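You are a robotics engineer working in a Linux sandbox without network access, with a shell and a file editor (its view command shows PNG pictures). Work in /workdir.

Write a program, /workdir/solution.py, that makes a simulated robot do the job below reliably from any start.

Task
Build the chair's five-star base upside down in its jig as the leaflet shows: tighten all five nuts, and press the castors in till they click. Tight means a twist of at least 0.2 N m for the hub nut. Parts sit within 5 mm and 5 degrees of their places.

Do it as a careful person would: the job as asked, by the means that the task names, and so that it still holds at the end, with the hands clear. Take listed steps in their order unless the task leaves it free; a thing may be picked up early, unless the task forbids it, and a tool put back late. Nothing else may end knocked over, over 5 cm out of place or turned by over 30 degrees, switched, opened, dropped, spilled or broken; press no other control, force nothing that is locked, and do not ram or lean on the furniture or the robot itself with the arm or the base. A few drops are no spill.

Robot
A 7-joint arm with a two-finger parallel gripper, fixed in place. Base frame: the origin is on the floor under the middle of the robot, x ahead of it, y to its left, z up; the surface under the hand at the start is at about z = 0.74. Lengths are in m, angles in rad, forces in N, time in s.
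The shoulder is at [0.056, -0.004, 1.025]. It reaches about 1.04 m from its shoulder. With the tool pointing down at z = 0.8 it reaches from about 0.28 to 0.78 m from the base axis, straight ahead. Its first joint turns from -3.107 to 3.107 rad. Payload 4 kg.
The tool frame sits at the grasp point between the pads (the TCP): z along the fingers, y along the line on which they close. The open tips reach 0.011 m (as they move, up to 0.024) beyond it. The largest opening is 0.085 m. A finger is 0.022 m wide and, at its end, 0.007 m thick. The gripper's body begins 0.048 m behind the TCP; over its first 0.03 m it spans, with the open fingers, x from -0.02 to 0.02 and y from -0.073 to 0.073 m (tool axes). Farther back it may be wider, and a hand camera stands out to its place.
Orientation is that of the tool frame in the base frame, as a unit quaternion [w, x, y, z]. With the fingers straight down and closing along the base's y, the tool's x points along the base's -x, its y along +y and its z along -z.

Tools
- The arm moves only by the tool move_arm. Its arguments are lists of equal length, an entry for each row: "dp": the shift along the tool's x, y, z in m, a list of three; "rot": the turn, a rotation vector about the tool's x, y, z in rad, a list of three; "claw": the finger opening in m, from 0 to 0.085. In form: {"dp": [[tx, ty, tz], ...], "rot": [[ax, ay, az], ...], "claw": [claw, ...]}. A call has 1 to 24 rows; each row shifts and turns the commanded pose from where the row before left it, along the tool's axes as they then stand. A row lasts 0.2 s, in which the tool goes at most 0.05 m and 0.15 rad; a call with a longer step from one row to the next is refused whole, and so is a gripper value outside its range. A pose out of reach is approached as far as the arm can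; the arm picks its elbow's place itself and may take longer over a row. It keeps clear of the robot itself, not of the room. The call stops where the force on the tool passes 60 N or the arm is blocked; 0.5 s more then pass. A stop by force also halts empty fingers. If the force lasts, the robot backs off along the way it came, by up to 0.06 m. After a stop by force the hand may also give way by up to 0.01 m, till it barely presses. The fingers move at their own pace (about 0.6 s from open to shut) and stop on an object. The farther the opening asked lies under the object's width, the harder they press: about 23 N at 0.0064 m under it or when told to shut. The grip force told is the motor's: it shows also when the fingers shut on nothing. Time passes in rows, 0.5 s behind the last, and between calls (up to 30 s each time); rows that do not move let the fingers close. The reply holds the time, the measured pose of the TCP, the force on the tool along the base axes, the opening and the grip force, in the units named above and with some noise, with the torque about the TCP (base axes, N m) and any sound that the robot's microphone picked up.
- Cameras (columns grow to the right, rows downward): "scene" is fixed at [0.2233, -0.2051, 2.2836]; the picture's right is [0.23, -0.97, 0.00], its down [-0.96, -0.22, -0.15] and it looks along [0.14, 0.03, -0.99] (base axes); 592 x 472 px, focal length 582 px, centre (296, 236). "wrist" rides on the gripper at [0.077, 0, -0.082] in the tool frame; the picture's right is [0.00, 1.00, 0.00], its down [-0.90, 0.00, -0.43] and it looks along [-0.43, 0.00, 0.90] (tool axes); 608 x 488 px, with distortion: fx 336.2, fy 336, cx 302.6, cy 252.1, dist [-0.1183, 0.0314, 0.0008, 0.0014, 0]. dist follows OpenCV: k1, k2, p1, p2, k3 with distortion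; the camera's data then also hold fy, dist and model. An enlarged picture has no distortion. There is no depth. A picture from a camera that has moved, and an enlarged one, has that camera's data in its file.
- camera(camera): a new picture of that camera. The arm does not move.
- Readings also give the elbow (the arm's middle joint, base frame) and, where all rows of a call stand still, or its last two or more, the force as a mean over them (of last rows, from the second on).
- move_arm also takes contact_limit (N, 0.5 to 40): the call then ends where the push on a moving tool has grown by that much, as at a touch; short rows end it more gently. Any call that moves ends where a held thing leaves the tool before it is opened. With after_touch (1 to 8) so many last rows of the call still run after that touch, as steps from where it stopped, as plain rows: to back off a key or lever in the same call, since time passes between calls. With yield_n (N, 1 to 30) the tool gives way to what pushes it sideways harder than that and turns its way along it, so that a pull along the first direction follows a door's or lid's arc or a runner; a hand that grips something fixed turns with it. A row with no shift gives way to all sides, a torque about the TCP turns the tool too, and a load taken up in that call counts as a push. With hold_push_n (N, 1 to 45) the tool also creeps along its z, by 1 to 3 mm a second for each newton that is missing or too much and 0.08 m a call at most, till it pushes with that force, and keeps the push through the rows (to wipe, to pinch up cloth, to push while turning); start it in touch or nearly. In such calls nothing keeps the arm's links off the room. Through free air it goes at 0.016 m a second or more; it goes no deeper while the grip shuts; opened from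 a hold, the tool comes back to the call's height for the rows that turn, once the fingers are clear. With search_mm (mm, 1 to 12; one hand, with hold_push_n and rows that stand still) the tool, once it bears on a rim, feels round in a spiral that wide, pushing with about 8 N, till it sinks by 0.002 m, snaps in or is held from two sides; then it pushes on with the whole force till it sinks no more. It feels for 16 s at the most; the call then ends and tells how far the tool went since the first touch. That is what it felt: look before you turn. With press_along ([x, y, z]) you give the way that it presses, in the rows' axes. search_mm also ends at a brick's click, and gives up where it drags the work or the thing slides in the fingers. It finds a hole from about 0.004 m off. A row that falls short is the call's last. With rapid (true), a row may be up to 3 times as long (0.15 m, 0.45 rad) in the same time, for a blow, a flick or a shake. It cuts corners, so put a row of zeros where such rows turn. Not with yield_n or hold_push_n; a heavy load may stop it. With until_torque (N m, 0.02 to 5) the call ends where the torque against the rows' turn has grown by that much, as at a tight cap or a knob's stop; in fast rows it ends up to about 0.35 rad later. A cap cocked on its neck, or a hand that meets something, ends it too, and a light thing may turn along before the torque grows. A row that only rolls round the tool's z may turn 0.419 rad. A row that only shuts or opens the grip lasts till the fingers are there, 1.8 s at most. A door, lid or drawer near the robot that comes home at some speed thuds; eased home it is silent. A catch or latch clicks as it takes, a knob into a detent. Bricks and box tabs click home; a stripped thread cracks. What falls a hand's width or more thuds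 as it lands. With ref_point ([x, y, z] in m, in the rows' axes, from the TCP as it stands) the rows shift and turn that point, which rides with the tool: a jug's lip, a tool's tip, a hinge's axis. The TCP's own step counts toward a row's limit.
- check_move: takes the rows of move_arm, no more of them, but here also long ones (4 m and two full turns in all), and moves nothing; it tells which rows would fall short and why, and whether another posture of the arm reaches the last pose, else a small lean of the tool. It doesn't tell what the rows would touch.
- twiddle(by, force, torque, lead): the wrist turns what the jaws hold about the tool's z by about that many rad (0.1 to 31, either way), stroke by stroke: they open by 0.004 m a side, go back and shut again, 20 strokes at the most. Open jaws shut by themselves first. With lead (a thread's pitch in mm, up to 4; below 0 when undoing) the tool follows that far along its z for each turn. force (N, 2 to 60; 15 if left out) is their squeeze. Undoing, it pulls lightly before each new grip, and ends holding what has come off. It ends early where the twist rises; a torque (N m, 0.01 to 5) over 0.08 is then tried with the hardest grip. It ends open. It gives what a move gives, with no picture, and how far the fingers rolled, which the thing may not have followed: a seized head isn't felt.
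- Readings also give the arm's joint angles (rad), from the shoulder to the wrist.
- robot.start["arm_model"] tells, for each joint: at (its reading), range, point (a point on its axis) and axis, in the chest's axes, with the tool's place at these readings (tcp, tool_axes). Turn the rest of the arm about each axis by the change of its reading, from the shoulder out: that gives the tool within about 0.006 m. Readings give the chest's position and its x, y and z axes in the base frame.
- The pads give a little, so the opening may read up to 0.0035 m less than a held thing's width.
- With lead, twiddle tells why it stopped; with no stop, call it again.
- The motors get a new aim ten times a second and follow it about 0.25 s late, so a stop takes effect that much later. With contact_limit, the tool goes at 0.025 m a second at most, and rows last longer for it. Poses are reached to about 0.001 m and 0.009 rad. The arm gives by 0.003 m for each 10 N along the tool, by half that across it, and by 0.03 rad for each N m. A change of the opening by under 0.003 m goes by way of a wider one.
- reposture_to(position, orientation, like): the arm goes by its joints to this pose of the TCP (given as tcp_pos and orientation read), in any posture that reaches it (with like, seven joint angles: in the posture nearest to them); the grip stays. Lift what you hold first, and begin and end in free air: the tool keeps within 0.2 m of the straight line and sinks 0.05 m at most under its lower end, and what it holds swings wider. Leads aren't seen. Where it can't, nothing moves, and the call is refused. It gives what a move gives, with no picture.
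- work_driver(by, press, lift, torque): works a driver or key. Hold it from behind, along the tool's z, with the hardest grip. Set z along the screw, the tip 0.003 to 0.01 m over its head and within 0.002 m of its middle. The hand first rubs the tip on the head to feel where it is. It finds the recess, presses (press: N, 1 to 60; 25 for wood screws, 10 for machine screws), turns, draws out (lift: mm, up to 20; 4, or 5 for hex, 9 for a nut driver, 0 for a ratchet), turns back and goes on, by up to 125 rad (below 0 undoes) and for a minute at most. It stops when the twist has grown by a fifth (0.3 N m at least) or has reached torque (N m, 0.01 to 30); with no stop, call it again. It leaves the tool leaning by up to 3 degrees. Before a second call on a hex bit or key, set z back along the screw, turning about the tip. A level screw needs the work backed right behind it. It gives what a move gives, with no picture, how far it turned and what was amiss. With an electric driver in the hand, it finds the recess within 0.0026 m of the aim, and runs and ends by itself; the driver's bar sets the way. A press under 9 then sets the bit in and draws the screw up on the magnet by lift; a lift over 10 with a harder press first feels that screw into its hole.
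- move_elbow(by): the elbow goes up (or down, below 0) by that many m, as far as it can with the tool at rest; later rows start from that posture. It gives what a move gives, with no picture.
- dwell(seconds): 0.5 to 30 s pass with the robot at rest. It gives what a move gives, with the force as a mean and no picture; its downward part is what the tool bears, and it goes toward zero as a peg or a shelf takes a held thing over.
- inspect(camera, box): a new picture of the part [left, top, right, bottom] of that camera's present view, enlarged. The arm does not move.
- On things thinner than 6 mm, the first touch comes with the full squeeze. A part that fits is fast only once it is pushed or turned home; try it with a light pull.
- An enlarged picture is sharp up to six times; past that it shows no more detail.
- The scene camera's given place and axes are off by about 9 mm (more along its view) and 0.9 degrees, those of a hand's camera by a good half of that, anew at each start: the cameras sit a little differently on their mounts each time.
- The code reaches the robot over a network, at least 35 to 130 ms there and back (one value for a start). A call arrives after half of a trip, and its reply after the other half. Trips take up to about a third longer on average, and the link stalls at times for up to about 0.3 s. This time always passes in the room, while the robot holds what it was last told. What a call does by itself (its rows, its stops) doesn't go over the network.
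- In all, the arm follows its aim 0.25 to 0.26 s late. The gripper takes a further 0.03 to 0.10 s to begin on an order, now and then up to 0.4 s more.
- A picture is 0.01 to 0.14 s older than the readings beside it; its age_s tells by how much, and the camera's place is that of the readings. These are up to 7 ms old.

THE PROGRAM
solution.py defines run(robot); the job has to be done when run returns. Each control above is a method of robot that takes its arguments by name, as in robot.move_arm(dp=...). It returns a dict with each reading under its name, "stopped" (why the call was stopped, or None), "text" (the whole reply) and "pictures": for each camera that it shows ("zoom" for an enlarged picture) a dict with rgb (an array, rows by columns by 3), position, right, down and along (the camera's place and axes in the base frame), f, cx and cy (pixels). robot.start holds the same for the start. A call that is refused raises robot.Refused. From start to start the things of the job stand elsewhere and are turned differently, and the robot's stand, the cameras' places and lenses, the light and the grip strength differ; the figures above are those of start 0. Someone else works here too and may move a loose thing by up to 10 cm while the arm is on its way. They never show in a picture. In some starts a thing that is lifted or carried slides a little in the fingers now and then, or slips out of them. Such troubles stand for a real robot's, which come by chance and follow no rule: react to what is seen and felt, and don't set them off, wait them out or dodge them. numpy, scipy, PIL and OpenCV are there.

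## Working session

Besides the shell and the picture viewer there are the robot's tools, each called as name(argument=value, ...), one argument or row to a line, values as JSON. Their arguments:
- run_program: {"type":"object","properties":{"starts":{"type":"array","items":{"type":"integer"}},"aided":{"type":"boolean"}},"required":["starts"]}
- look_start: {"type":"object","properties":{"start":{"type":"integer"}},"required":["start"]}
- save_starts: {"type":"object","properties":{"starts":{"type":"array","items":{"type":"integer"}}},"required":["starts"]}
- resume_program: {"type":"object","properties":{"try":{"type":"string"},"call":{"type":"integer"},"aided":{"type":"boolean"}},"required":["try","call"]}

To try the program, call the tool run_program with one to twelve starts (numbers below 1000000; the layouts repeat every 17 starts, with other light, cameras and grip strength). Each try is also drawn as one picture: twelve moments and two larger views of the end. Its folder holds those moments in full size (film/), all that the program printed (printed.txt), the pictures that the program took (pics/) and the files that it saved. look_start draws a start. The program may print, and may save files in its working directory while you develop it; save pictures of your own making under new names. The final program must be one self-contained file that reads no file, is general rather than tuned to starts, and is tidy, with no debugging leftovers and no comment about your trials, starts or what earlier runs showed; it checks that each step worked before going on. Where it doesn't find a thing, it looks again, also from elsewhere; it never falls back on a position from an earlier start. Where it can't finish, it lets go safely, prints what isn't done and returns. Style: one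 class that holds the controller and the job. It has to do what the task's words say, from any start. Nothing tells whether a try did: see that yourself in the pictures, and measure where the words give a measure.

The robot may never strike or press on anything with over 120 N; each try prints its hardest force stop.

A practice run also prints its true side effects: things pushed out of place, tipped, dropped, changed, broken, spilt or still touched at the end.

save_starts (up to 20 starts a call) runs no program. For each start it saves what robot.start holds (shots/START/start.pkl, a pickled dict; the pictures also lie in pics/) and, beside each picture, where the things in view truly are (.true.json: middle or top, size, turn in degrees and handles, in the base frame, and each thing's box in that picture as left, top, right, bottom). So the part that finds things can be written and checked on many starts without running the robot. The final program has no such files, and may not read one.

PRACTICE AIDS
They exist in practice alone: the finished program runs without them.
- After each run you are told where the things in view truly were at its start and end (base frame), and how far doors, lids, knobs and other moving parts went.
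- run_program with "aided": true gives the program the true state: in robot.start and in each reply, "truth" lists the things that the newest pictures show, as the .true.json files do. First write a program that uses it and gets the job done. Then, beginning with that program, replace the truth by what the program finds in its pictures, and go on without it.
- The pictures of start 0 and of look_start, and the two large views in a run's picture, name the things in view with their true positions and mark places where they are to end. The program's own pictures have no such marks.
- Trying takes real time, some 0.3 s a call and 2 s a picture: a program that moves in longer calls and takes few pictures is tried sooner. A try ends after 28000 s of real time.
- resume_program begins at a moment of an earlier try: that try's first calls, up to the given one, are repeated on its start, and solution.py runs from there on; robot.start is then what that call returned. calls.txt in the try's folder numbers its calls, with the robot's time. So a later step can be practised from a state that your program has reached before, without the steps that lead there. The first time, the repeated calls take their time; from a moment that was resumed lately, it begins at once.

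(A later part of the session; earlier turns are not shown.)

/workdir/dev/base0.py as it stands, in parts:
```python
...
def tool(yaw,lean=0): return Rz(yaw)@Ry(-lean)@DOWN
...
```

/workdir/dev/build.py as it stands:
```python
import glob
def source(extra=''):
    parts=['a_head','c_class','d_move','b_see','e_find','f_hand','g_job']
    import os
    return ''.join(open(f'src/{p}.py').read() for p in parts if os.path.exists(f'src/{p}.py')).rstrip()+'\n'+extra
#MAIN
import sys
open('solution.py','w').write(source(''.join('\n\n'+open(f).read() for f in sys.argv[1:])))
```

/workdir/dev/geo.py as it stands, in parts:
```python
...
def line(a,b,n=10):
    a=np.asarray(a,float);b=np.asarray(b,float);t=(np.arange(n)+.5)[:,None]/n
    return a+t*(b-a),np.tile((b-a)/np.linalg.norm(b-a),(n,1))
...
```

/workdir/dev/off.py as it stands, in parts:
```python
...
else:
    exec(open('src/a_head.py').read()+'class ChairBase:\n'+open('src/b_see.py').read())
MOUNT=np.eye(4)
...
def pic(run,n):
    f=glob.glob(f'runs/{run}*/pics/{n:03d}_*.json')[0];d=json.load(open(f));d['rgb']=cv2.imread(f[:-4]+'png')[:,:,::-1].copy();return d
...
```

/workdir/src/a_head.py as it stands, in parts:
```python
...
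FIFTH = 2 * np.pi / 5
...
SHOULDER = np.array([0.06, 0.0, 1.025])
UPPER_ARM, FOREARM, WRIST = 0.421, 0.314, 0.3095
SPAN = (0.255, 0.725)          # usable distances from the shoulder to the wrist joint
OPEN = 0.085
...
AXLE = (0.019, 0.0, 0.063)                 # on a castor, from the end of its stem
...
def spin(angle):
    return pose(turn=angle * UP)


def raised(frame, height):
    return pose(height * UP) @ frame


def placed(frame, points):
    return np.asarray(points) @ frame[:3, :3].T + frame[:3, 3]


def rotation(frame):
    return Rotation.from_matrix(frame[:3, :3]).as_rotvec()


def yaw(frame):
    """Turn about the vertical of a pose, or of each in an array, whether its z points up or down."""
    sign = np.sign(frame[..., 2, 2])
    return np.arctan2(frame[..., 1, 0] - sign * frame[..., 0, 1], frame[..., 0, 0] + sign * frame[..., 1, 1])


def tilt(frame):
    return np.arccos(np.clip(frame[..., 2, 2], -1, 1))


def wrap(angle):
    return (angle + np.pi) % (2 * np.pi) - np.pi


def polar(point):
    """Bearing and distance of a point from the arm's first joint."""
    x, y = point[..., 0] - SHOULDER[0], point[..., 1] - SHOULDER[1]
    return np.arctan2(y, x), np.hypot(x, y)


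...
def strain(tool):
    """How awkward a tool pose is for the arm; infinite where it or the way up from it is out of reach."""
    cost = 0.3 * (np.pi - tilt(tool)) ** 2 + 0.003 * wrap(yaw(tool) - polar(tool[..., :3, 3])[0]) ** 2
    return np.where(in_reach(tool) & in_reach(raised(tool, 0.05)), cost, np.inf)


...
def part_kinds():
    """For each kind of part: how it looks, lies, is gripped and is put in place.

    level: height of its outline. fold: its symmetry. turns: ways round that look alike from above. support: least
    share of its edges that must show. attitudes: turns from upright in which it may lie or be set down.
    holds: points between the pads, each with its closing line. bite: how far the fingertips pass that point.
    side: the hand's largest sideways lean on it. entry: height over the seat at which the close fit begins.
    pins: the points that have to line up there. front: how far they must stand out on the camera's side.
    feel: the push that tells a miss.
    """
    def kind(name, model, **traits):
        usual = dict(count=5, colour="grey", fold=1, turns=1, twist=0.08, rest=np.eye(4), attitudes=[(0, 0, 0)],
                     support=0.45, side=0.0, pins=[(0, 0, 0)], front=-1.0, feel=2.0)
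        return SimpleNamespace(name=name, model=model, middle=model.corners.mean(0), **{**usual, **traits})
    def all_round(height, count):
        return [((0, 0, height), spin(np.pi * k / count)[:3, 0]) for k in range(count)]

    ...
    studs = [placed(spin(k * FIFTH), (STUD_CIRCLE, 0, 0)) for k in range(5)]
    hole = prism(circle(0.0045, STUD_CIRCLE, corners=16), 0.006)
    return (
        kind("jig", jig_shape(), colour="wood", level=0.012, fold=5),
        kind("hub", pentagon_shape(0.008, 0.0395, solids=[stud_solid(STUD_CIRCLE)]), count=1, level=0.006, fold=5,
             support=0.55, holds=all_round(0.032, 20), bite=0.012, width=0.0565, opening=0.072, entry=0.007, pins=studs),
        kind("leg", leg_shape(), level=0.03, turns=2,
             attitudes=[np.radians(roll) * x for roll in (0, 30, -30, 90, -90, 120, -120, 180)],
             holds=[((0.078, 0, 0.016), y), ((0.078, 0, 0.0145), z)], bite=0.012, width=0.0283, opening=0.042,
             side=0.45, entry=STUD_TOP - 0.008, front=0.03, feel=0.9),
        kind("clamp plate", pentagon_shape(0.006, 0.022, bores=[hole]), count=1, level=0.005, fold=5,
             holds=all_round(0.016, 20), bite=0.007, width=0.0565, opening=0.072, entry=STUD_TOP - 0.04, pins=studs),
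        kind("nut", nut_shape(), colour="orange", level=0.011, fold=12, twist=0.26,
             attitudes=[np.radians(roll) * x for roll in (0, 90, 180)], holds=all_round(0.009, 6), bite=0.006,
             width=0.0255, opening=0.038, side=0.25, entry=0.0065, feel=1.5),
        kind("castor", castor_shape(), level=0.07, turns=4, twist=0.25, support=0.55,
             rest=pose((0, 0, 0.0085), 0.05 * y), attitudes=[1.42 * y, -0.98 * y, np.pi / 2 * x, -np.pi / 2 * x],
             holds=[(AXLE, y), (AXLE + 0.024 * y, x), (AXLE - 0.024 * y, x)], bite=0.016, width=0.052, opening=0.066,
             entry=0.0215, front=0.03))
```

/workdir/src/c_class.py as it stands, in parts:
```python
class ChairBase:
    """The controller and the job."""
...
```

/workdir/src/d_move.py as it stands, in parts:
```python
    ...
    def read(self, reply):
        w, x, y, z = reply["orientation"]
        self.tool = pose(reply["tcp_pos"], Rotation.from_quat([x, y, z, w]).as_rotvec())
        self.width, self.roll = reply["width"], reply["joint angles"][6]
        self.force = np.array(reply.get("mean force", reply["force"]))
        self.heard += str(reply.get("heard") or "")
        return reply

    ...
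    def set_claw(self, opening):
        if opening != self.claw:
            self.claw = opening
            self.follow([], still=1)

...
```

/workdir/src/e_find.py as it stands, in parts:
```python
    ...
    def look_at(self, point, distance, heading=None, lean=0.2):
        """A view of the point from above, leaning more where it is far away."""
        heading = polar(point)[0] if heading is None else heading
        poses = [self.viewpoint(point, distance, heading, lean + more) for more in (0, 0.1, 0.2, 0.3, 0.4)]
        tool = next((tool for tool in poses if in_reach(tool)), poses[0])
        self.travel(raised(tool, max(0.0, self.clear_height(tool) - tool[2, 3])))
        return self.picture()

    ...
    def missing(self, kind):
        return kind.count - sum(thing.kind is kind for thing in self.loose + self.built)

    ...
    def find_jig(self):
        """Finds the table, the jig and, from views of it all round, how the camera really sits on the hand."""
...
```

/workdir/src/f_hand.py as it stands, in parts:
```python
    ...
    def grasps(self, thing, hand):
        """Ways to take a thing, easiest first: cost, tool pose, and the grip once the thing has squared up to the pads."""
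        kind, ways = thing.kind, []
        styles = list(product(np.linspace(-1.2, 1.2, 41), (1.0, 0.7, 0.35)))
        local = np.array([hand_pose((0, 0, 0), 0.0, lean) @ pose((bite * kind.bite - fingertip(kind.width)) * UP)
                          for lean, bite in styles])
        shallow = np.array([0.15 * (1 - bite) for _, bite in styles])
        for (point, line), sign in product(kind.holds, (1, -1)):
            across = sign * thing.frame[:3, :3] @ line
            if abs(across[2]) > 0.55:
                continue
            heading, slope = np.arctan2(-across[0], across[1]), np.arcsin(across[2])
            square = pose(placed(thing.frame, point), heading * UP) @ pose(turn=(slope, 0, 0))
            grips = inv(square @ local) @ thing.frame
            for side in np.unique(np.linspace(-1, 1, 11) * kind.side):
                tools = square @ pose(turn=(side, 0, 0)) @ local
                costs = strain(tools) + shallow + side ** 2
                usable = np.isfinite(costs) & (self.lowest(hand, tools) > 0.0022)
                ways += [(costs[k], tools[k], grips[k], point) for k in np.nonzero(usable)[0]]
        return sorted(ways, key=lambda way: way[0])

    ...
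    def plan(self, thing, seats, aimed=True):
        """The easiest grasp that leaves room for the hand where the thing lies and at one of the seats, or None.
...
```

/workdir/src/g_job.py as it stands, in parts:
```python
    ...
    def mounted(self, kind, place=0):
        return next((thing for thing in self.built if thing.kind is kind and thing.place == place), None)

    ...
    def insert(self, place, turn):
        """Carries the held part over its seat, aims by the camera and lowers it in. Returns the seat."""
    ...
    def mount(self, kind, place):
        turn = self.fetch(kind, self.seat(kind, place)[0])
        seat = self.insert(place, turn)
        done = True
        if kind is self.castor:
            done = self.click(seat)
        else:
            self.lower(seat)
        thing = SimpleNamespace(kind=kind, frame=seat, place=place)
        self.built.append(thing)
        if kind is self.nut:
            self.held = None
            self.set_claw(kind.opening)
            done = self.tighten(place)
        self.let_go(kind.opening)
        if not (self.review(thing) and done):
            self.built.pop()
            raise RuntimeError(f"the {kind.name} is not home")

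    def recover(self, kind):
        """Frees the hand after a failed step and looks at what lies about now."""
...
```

```bash
cd /workdir && python3 - <<'E'
s=open('src/a_head.py').read()
s=s.replace('''    cost = 0.3 * (np.pi - tilt(tool)) ** 2 + 0.003 * wrap(yaw(tool) - polar(tool[..., :3, 3])[0]) ** 2
''','''    span = norm(tool[..., :3, 3] - WRIST * tool[..., :3, 2] - SHOULDER, axis=-1)
    cost = 0.3 * (np.pi - tilt(tool)) ** 2 + 0.003 * wrap(yaw(tool) - polar(tool[..., :3, 3])[0]) ** 2
    cost = cost + 5 * np.maximum(0, span - SPAN[1] + 0.03)
''')
s=s.replace("attitudes=[1.42 * y, -0.98 * y,","attitudes=[0.94 * y, -1.5 * y,")
open('src/a_head.py','w').write(s)
E
cat > dev/r2.py <<'E'
import pickle, zlib
_LOG=open('log.txt','w')
def _log(*a):
    print(*a,file=_LOG);_LOG.flush()
def _note(self,tag,kind,a,b,val):
    d=inv(b)@a if tag!='grip' else a@inv(b)
    if tag=='grip':
        t=(placed(a,kind.pins[0] if kind.fold==1 else (0,0,0))-placed(b,kind.pins[0] if kind.fold==1 else (0,0,0)))
    else: t=a[:3,3]-b[:3,3]
    _log(f"{self.robot.t:7.1f} #{self.robot.n} {tag:7s} {kind.name:6s} d {np.round(t*1000,1)} r {np.round(rotation(d),3)} {np.round(float(val),2) if not isinstance(val,tuple) else val} w {self.width:.4f}")
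    self.log.append(dict(tag=tag,kind=kind.name,a=a,b=b,pic=len(self.pics)-1))
ChairBase.note=_note
class _Count:
    def __init__(s,r): s.r=r;s.n=0;s.t=0;s.Refused=r.Refused;s.start=r.start;s.truth=None;s.drop=None;s.b=None
    def __getattr__(s,k):
        f=getattr(s.r,k)
        def g(**kw):
            s.n+=1;dropped=False
            if k=='move_arm' and s.drop is not None and s.b.held and s.b.carrying:
                n=len(kw['dp'])
                if s.drop<n:
                    m=min(n,s.drop+2)
                    kw=dict(dp=kw['dp'][:m],rot=kw['rot'][:m],claw=[c if i<s.drop else min(.085,s.b.held.kind.width+.012) for i,c in enumerate(kw['claw'][:m])]);s.drop=None;dropped=True
                else: s.drop-=n
            r=f(**kw);s.t=r.get('t',s.t);s.truth=r.get('truth')
            if dropped: r=dict(r,stopped='the held thing left the tool (injected)')
            if r.get('heard') or (r.get('stopped') and k!='twiddle'): _log(f"{s.t:7.1f} #{s.n}   {k}: heard {r.get('heard')} stopped {r.get('stopped')} F {r.get('force')} at {r.get('tcp_pos')} q {r.get('joint angles')}")
            return r
        return g
def _setup(robot):
    np.set_printoptions(precision=4,suppress=True,linewidth=200)
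    b=ChairBase(_Count(robot));b.robot.b=b;b.log=[];b.pics=[];b.truths=[];b.events=[];b.carrying=False;pic=b.picture
    def picture():
        v=pic();b.pics.append((b.tool,b.width,b.robot.n));b.truths.append(b.robot.truth);return v
    b.picture=picture
    stock=b.take_stock
    def take_stock(kinds,views):
        stock(kinds,views)
        for k in kinds:
            if any(t.kind is k for t in b.loose) or b.missing(k): _log('   ',k.name,b.missing(k),[(*placed(t.frame,k.middle)[:2].round(3).tolist(),round(float(yaw(t.frame)),2),round(float(t.support),2)) for t in b.loose if t.kind is k])
    b.take_stock=take_stock
    trav=b.travel
    def travel(target):
        b.carrying=True
        try: trav(target)
        finally: b.carrying=False
    b.travel=travel
    return b
def _things(l): return [(t.kind.name,t.frame.copy(),getattr(t,'place',None)) for t in l]
def _save(b):
    pickle.dump(dict(log=[p[:2] for p in b.pics],calls=[p[2] for p in b.pics],notes=b.log,cal=b.correction,jig=b.built[0].frame if b.built else None,tint=b.table_tint,cam=b.camera_in_tool,desk=b.desk,truths=b.truths,events=b.events),open('state.pkl','wb'))
def _hash(robot): return zlib.crc32(robot.start['pictures']['wrist']['rgb'].tobytes())
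E
cat > dev/r4.py <<'E'
def _after_slip(b,kind,grip,t0):
    at=placed(b.tool@grip,kind.middle);frame=b.tool@grip;first=len(b.pics)
    print(f"{b.robot.t:.0f} slip {kind.name} {b.robot.t-t0:.1f}s after lift at {at.round(3)}")
    b.picture()
    b.set_claw(OPEN)
    p=np.r_[at[:2],b.table+.02]
    for turn,lean in ((0,.1),(1.6,0),(-1.6,0)):
        b.look_at(p,.3,polar(p)[0]+turn,lean)
    b.events.append(dict(kind=kind.name,frame=frame,pics=(first,len(b.pics)),built=_things(b.built),loose=_things(b.loose)))
def run(robot):
    b=_setup(robot)
    try:
        b.take_stock(b.kinds,b.find_jig())
        jig=b.mounted(b.jig)
        arms=sorted(range(5),key=lambda k:-polar(placed(jig.frame@spin(k*FIFTH),(0.27,0,0)))[1])
        steps=[(b.hub,0),*((b.leg,k) for k in arms),(b.plate,0),*((b.nut,k) for k in (0,2,4,1,3)),*((b.castor,k) for k in arms)]
        last={}
        pick=b.pick
        def pk(plan):
            last['grip']=plan.grip;last['t']=b.robot.t
            try: pick(plan)
            finally: last['t']=b.robot.t
        b.pick=pk
        for kind,place in steps:
            if kind is b.castor and not b.mounted(b.leg,place): continue
            if kind is b.nut and not b.mounted(b.plate): continue
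            for attempt in range(3):
                try:
                    if attempt: b.recover(kind)
                    b.mount(kind,place);break
                except RuntimeError as e:
                    print(f"{b.robot.t:.0f} #{b.robot.n} {kind.name} {place}: {e}");_log(f"{kind.name} {place}: {e}")
                    if 'slipped' in str(e): _after_slip(b,kind,last['grip'],last['t'])
                    if 'not home' in str(e) or 'hand can' in str(e): break
            if not b.mounted(b.hub): return
        b.travel(raised(b.tool,.1));print('end',b.robot.t)
    finally: _save(b)
E
python3 - <<'E'
s=open('/workdir/src/g_job.py').read()
s=s.replace('''            self.built.pop()
''','''            thing.frame = seat
''')
open('/workdir/src/g_job.py','w').write(s)
E
cd /workdir && python3 dev/build.py dev/r2.py dev/r4.py && cd /tmp && python3 -c "import sys;sys.path.insert(0,'/workdir');import solution" && cd /workdir && cat dev/t4.py && time python3 dev/t4.py | tail -40
```

```text
exec(open('dev/off.py').read())
for run in('016_start0','016_start2'):
    b,V,st=replay(run);views=V[:5]
    grid, colour, _ = b.chart(views, "table", 0.0)
    patches = ndimage.label(ndimage.binary_opening(colour > 0.3, iterations=2))[0]
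    desk = np.pad(patches == np.argmax(np.bincount(patches.ravel())[1:]) + 1, 30)
    desk = ndimage.binary_fill_holes(ndimage.binary_closing(desk, iterations=25))
    b.desk = grid[0, 0, :2] - 30 * CELL, ndimage.distance_transform_edt(desk) * CELL
    cv2.imwrite(f'dev/v{run[-1]}.png',(desk*120+np.pad(colour,30)*120).astype(np.uint8)[::-1,::-1])
    for k in b.kinds:
        t=time.time();d=b.spot(k,views);print(k.name,round(time.time()-t,1),np.round(d,3).tolist(),[(*placed(t.frame,k.middle)[:2].round(3).tolist(),round(float(yaw(t.frame)),2),round(float(t.support),2)) for t in b.loose if t.kind is k])
    for k in b.kinds:
        for place in range(k.count):
            seat=b.seat(k,place)[0]
            for th in [t for t in b.loose if t.kind is k] if place==0 or k is b.castor else []:
                t=time.time();p=b.plan(th,[seat @ spin(2 * np.pi * j / k.fold) for j in range(k.fold)])
                print(k.name,place,th.frame[:2,3],round(time.time()-t,1),p and (show(p.tool@pose(turn=(np.pi,0,0))),show(p.seat@inv(p.grip)@pose(turn=(np.pi,0,0)))))
            b.built.append(SimpleNamespace(kind=k,frame=seat,place=place))
cv2.imwrite('dev/v.png',mont([cv2.imread(f'dev/v{i}.png') for i in (0,2)],2,1))
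clamp plate 0.5 [] [(0.493, -0.384, 0.47, 0.66)]
nut 0.7 [] [(0.409, 0.114, -0.01, 0.83), (0.311, 0.136, 0.05, 0.82), (0.301, 0.287, 0.02, 0.81), (0.308, 0.412, 0.04, 0.8), (0.341, 0.351, -0.01, 0.78)]
castor 5.2 [[0.506, 0.269, 0.8], [0.48, -0.219, 0.8], [0.756, -0.09, 0.8], [0.826, 0.316, 0.8], [0.761, 0.207, 0.8]] [(0.328, -0.166, -0.09, 0.7), (0.328, -0.406, -0.09, 0.68), (0.328, -0.485, -0.0, 0.67), (0.327, -0.244, 0.01, 0.65), (0.327, -0.323, 0.08, 0.64)]
hub 0 [ 0.7302 -0.3344] 0.2 (array([ 0.729 , -0.3336,  0.7802, -0.0955, -0.1526, -0.5589]), array([ 0.5739,  0.0506,  0.7922, -0.0282, -0.1778, -0.1574]))
leg 0 [0.7472 0.2886] 0.1 (array([ 0.7344,  0.3621,  0.7755,  0.2019, -0.1539, -1.4284]), array([ 0.6889,  0.133 ,  0.7958,  0.1058, -0.1457, -2.5136]))
leg 0 [0.5946 0.2946] 0.1 (array([ 0.6034,  0.3721,  0.7684,  0.    ,  0.    , -1.6839]), array([ 0.6918,  0.135 ,  0.7884,  0.    ,  0.    , -2.5136]))
leg 0 [0.5081 0.4228] 0.1 (array([ 0.5102,  0.5008,  0.7684,  0.    ,  0.    , -1.5983]), array([ 0.6918,  0.135 ,  0.7884,  0.    ,  0.    , -2.5136]))
leg 0 [0.4253 0.4056] 0.0 (array([ 0.4248,  0.4836,  0.7684, -0.    ,  0.    , -1.564 ]), array([ 0.6918,  0.135 ,  0.7884,  0.    ,  0.    , -2.5136]))
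leg 0 [0.3656 0.429 ] 0.0 (array([ 0.3689,  0.5069,  0.7684,  0.    ,  0.    , -1.6134]), array([ 0.6918,  0.135 ,  0.7884,  0.    ,  0.    , -2.5136]))
clamp plate 0 [ 0.4929 -0.3837] 0.1 (array([ 0.4929, -0.3837,  0.7694, -0.    ,  0.    , -0.9484]), array([ 0.5753,  0.0504,  0.8214, -0.    , -0.    ,  0.4709]))
nut 0 [0.409  0.1138] 0.1 (array([ 0.409 ,  0.1138,  0.7675, -0.    , -0.    ,  0.51  ]), array([ 0.6287,  0.0892,  0.8321, -0.    , -0.    ,  0.1044]))
nut 0 [0.3111 0.136 ] 0.2 (array([ 0.3111,  0.136 ,  0.7675, -0.    , -0.    ,  0.5692]), array([ 0.6287,  0.0892,  0.8321, -0.    , -0.    ,  0.1044]))
nut 0 [0.3013 0.2869] 0.2 (array([ 0.3013,  0.2869,  0.7675, -0.    , -0.    ,  1.0647]), array([ 0.6287,  0.0892,  0.8321, -0.    , -0.    ,  0.1044]))
nut 0 [0.3079 0.4119] 0.1 (array([ 0.3079,  0.4119,  0.7675, -0.    , -0.    ,  1.0838]), array([ 0.6287,  0.0892,  0.8321, -0.    , -0.    ,  0.1044]))
nut 0 [0.341  0.3509] 0.1 (array([ 0.341 ,  0.3509,  0.7675, -0.    , -0.    ,  1.0407]), array([ 0.6287,  0.0892,  0.8321, -0.    , -0.    ,  0.1044]))
castor 0 [ 0.3116 -0.1646] 0.1 (array([ 0.3322, -0.1665,  0.8155, -0.0273, -0.2988,  3.0504]), array([ 0.8078,  0.2193,  0.8445,  0.2056, -0.2832, -2.5136]))
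castor 0 [ 0.3114 -0.4049] 0.1 (array([ 0.332 , -0.4067,  0.8155, -0.0268, -0.2988,  3.0521]), array([ 0.8078,  0.2193,  0.8445,  0.2056, -0.2832, -2.5136]))
castor 0 [ 0.3114 -0.4846] 0.2 (array([ 0.3307, -0.4846,  0.8201, -0.0001, -0.3   ,  3.1413]), array([ 0.8065,  0.2183,  0.849 ,  0.2056, -0.2832, -2.5136]))
castor 0 [ 0.3109 -0.2446] 0.4 (array([ 0.3302, -0.2444,  0.8201,  0.0034, -0.3   , -3.1303]), array([ 0.8065,  0.2183,  0.849 ,  0.2056, -0.2832, -2.5136]))
castor 0 [ 0.311  -0.3244] 0.2 (array([ 0.3316, -0.3227,  0.8155,  0.0248, -0.299 , -3.0589]), array([ 0.8078,  0.2193,  0.8445,  0.2056, -0.2832, -2.5136]))
castor 1 [ 0.3116 -0.1646] 0.1 (array([ 0.336 , -0.1433,  0.8157,  0.1241,  0.0386, -1.665 ]), array([ 0.4638,  0.3181,  0.8447, -0.037 ,  0.1141,  0.3139]))
castor 1 [ 0.3114 -0.4049] 0.1 (array([ 0.3358, -0.3835,  0.8157,  0.124 ,  0.0388, -1.6633]), array([ 0.4638,  0.3181,  0.8447, -0.037 ,  0.1141,  0.3139]))
castor 1 [ 0.3114 -0.4846] 0.1 (array([ 0.3338, -0.4612,  0.8157,  0.1201,  0.0497, -1.5741]), array([ 0.4638,  0.3181,  0.8447, -0.037 ,  0.1141,  0.3139]))
castor 1 [ 0.3109 -0.2446] 0.1 (array([ 0.333 , -0.2209,  0.8157,  0.1195,  0.0511, -1.5625]), array([ 0.4638,  0.3181,  0.8447, -0.037 ,  0.1141,  0.3139]))
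castor 1 [ 0.311  -0.3244] 0.0 (array([ 0.3314, -0.2992,  0.8157,  0.1155,  0.0595, -1.4911]), array([ 0.4638,  0.3181,  0.8447, -0.037 ,  0.1141,  0.3139]))
castor 2 [ 0.3116 -0.1646] 0.1 (array([ 0.336 , -0.1433,  0.8157,  0.1241,  0.0386, -1.665 ]), array([ 0.2863,  0.0271,  0.8447, -0.12  ,  0.    ,  1.5705]))
castor 2 [ 0.3114 -0.4049] 0.1 (array([ 0.3358, -0.3835,  0.8157,  0.124 ,  0.0388, -1.6633]), array([ 0.2863,  0.0271,  0.8447, -0.12  ,  0.    ,  1.5705]))
castor 2 [ 0.3114 -0.4846] 0.1 (array([ 0.3338, -0.4612,  0.8157,  0.1201,  0.0497, -1.5741]), array([ 0.2863,  0.0271,  0.8447, -0.12  ,  0.    ,  1.5705]))
castor 2 [ 0.3109 -0.2446] 0.1 (array([ 0.333 , -0.2209,  0.8157,  0.1195,  0.0511, -1.5625]), array([ 0.2863,  0.0271,  0.8447, -0.12  ,  0.    ,  1.5705]))
castor 2 [ 0.311  -0.3244] 0.0 (array([ 0.3314, -0.2992,  0.8157,  0.1155,  0.0595, -1.4911]), array([ 0.2863,  0.0271,  0.8447, -0.12  ,  0.    ,  1.5705]))
castor 3 [ 0.3116 -0.1646] 0.1 (array([ 0.3317, -0.19  ,  0.8157, -0.115 ,  0.0605,  1.4826]), array([ 0.4636, -0.2172,  0.8447,  0.0371,  0.1141, -0.3145]))
castor 3 [ 0.3114 -0.4049] 0.1 (array([ 0.3316, -0.4302,  0.8157, -0.1151,  0.0603,  1.4843]), array([ 0.4636, -0.2172,  0.8447,  0.0371,  0.1141, -0.3145]))
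castor 3 [ 0.3114 -0.4846] 0.1 (array([ 0.3337, -0.508 ,  0.8157, -0.12  ,  0.0498,  1.5735]), array([ 0.4636, -0.2172,  0.8447,  0.0371,  0.1141, -0.3145]))
castor 3 [ 0.3109 -0.2446] 0.1 (array([ 0.3335, -0.2678,  0.8157, -0.1206,  0.0484,  1.5851]), array([ 0.4636, -0.2172,  0.8447,  0.0371,  0.1141, -0.3145]))
castor 3 [ 0.311  -0.3244] 0.1 (array([ 0.3352, -0.3459,  0.8157, -0.1237,  0.0397,  1.6565]), array([ 0.4636, -0.2172,  0.8447,  0.0371,  0.1141, -0.3145]))
castor 4 [ 0.3116 -0.1646] 0.1 (array([ 0.3314, -0.1664,  0.8203, -0.0219, -0.239 ,  3.0504]), array([ 0.8068, -0.1179,  0.8492, -0.1705, -0.2346,  2.513 ]))
castor 4 [ 0.3114 -0.4049] 0.1 (array([ 0.3311, -0.4066,  0.8203, -0.0215, -0.239 ,  3.0521]), array([ 0.8068, -0.1179,  0.8492, -0.1705, -0.2346,  2.513 ]))
castor 4 [ 0.3114 -0.4846] 0.2 (array([ 0.3312, -0.4846,  0.8203, -0.0001, -0.24  ,  3.1413]), array([ 0.8068, -0.1179,  0.8492, -0.1705, -0.2346,  2.513 ]))
castor 4 [ 0.3109 -0.2446] 0.2 (array([ 0.3308, -0.2444,  0.8203,  0.0027, -0.24  , -3.1303]), array([ 0.8068, -0.1179,  0.8492, -0.1705, -0.2346,  2.513 ]))
castor 4 [ 0.311  -0.3244] 0.1 (array([ 0.3319, -0.3227,  0.8156,  0.0198, -0.2392, -3.0589]), array([ 0.8079, -0.1187,  0.8446, -0.1705, -0.2346,  2.513 ]))
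real	0m31.410s
user	0m46.670s
sys	0m0.834s
```

```bash
cd /workdir && python3 - <<'E'
s=open('src/a_head.py').read()
s=s.replace("return [((0, 0, height), spin(np.pi * k / count)[:3, 0]) for k in range(count)]","return [((0, 0, height), spin(np.pi * k / count)[:3, 0], 0.0) for k in range(count)]")
s=s.replace("holds=[((0.078, 0, 0.016), y), ((0.078, 0, 0.0145), z)]","holds=[((0.078, 0, 0.016), y, 0.0), ((0.078, 0, 0.0145), z, 0.0)]")
s=s.replace("holds=[(AXLE, y), (AXLE + 0.024 * y, x), (AXLE - 0.024 * y, x)]","holds=[(AXLE, y, 0.0), (AXLE + 0.02 * y, x, 1.5), (AXLE - 0.02 * y, x, 1.5)]")
s=s.replace("each with its closing line.","each with its closing line and a cost.")
open('src/a_head.py','w').write(s)
s=open('src/f_hand.py').read()
s=s.replace("for (point, line), sign in product","for (point, line, cost), sign in product")
s=s.replace("costs = strain(tools) + shallow + side ** 2","costs = cost + strain(tools) + shallow + side ** 2")
s=s.replace("0.15 * (1 - bite)","0.25 * (1 - bite)")
open('src/f_hand.py','w').write(s)
E
python3 dev/build.py dev/r2.py dev/r4.py && python3 dev/t4.py | grep "^castor [0-4] " | awk 'NR%5==1'
```

```text
castor 0 [ 0.312  -0.5249] 0.1 (array([ 0.3329, -0.523 ,  0.8155,  0.0217, -0.239 , -3.051 ]), array([ 0.8077,  0.0203,  0.8445,  0.1714, -0.2339, -2.5092]))
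castor 1 [ 0.3124 -0.6049] 0.1 (array([ 0.3336, -0.6067,  0.8156, -0.0156, -0.1793,  3.0548]), array([ 0.4856,  0.1237,  0.8445,  0.2185,  0.072 , -1.2526]))
castor 2 [ 0.3112 -0.3649] 0.2 (array([ 0.3321, -0.3668,  0.8155, -0.0213, -0.2391,  3.0527]), array([ 0.288 , -0.1509,  0.8445, -0.0012,  0.29  ,  0.004 ]))
castor 3 [ 0.3114 -0.4447] 0.3 (array([ 0.3319, -0.4447,  0.8203,  0.0004, -0.18  , -3.1393]), array([ 0.4881, -0.4229,  0.8492, -0.219 ,  0.0702,  1.2607]))
castor 0 [ 0.3116 -0.1646] 0.1 (array([ 0.3322, -0.1665,  0.8155, -0.0273, -0.2988,  3.0504]), array([ 0.8078,  0.2193,  0.8445,  0.2056, -0.2832, -2.5136]))
castor 1 [ 0.3116 -0.1646] 0.1 (array([ 0.3325, -0.1665,  0.8156, -0.0219, -0.239 ,  3.0504]), array([ 0.4865,  0.324 ,  0.8446,  0.2758,  0.0895, -1.2569]))
castor 2 [ 0.3116 -0.1646] 0.1 (array([ 0.3325, -0.1665,  0.8156, -0.0219, -0.239 ,  3.0504]), array([ 0.2876,  0.0505,  0.8446,  0.0001,  0.29  , -0.0003]))
castor 3 [ 0.3116 -0.1646] 0.1 (array([ 0.3325, -0.1665,  0.8156, -0.0219, -0.239 ,  3.0504]), array([ 0.4863, -0.2231,  0.8446, -0.2758,  0.0897,  1.2563]))
castor 4 [ 0.3116 -0.1646] 0.1 (array([ 0.3325, -0.1665,  0.8156, -0.0219, -0.239 ,  3.0504]), array([ 0.8079, -0.1187,  0.8446, -0.1705, -0.2346,  2.513 ]))
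```

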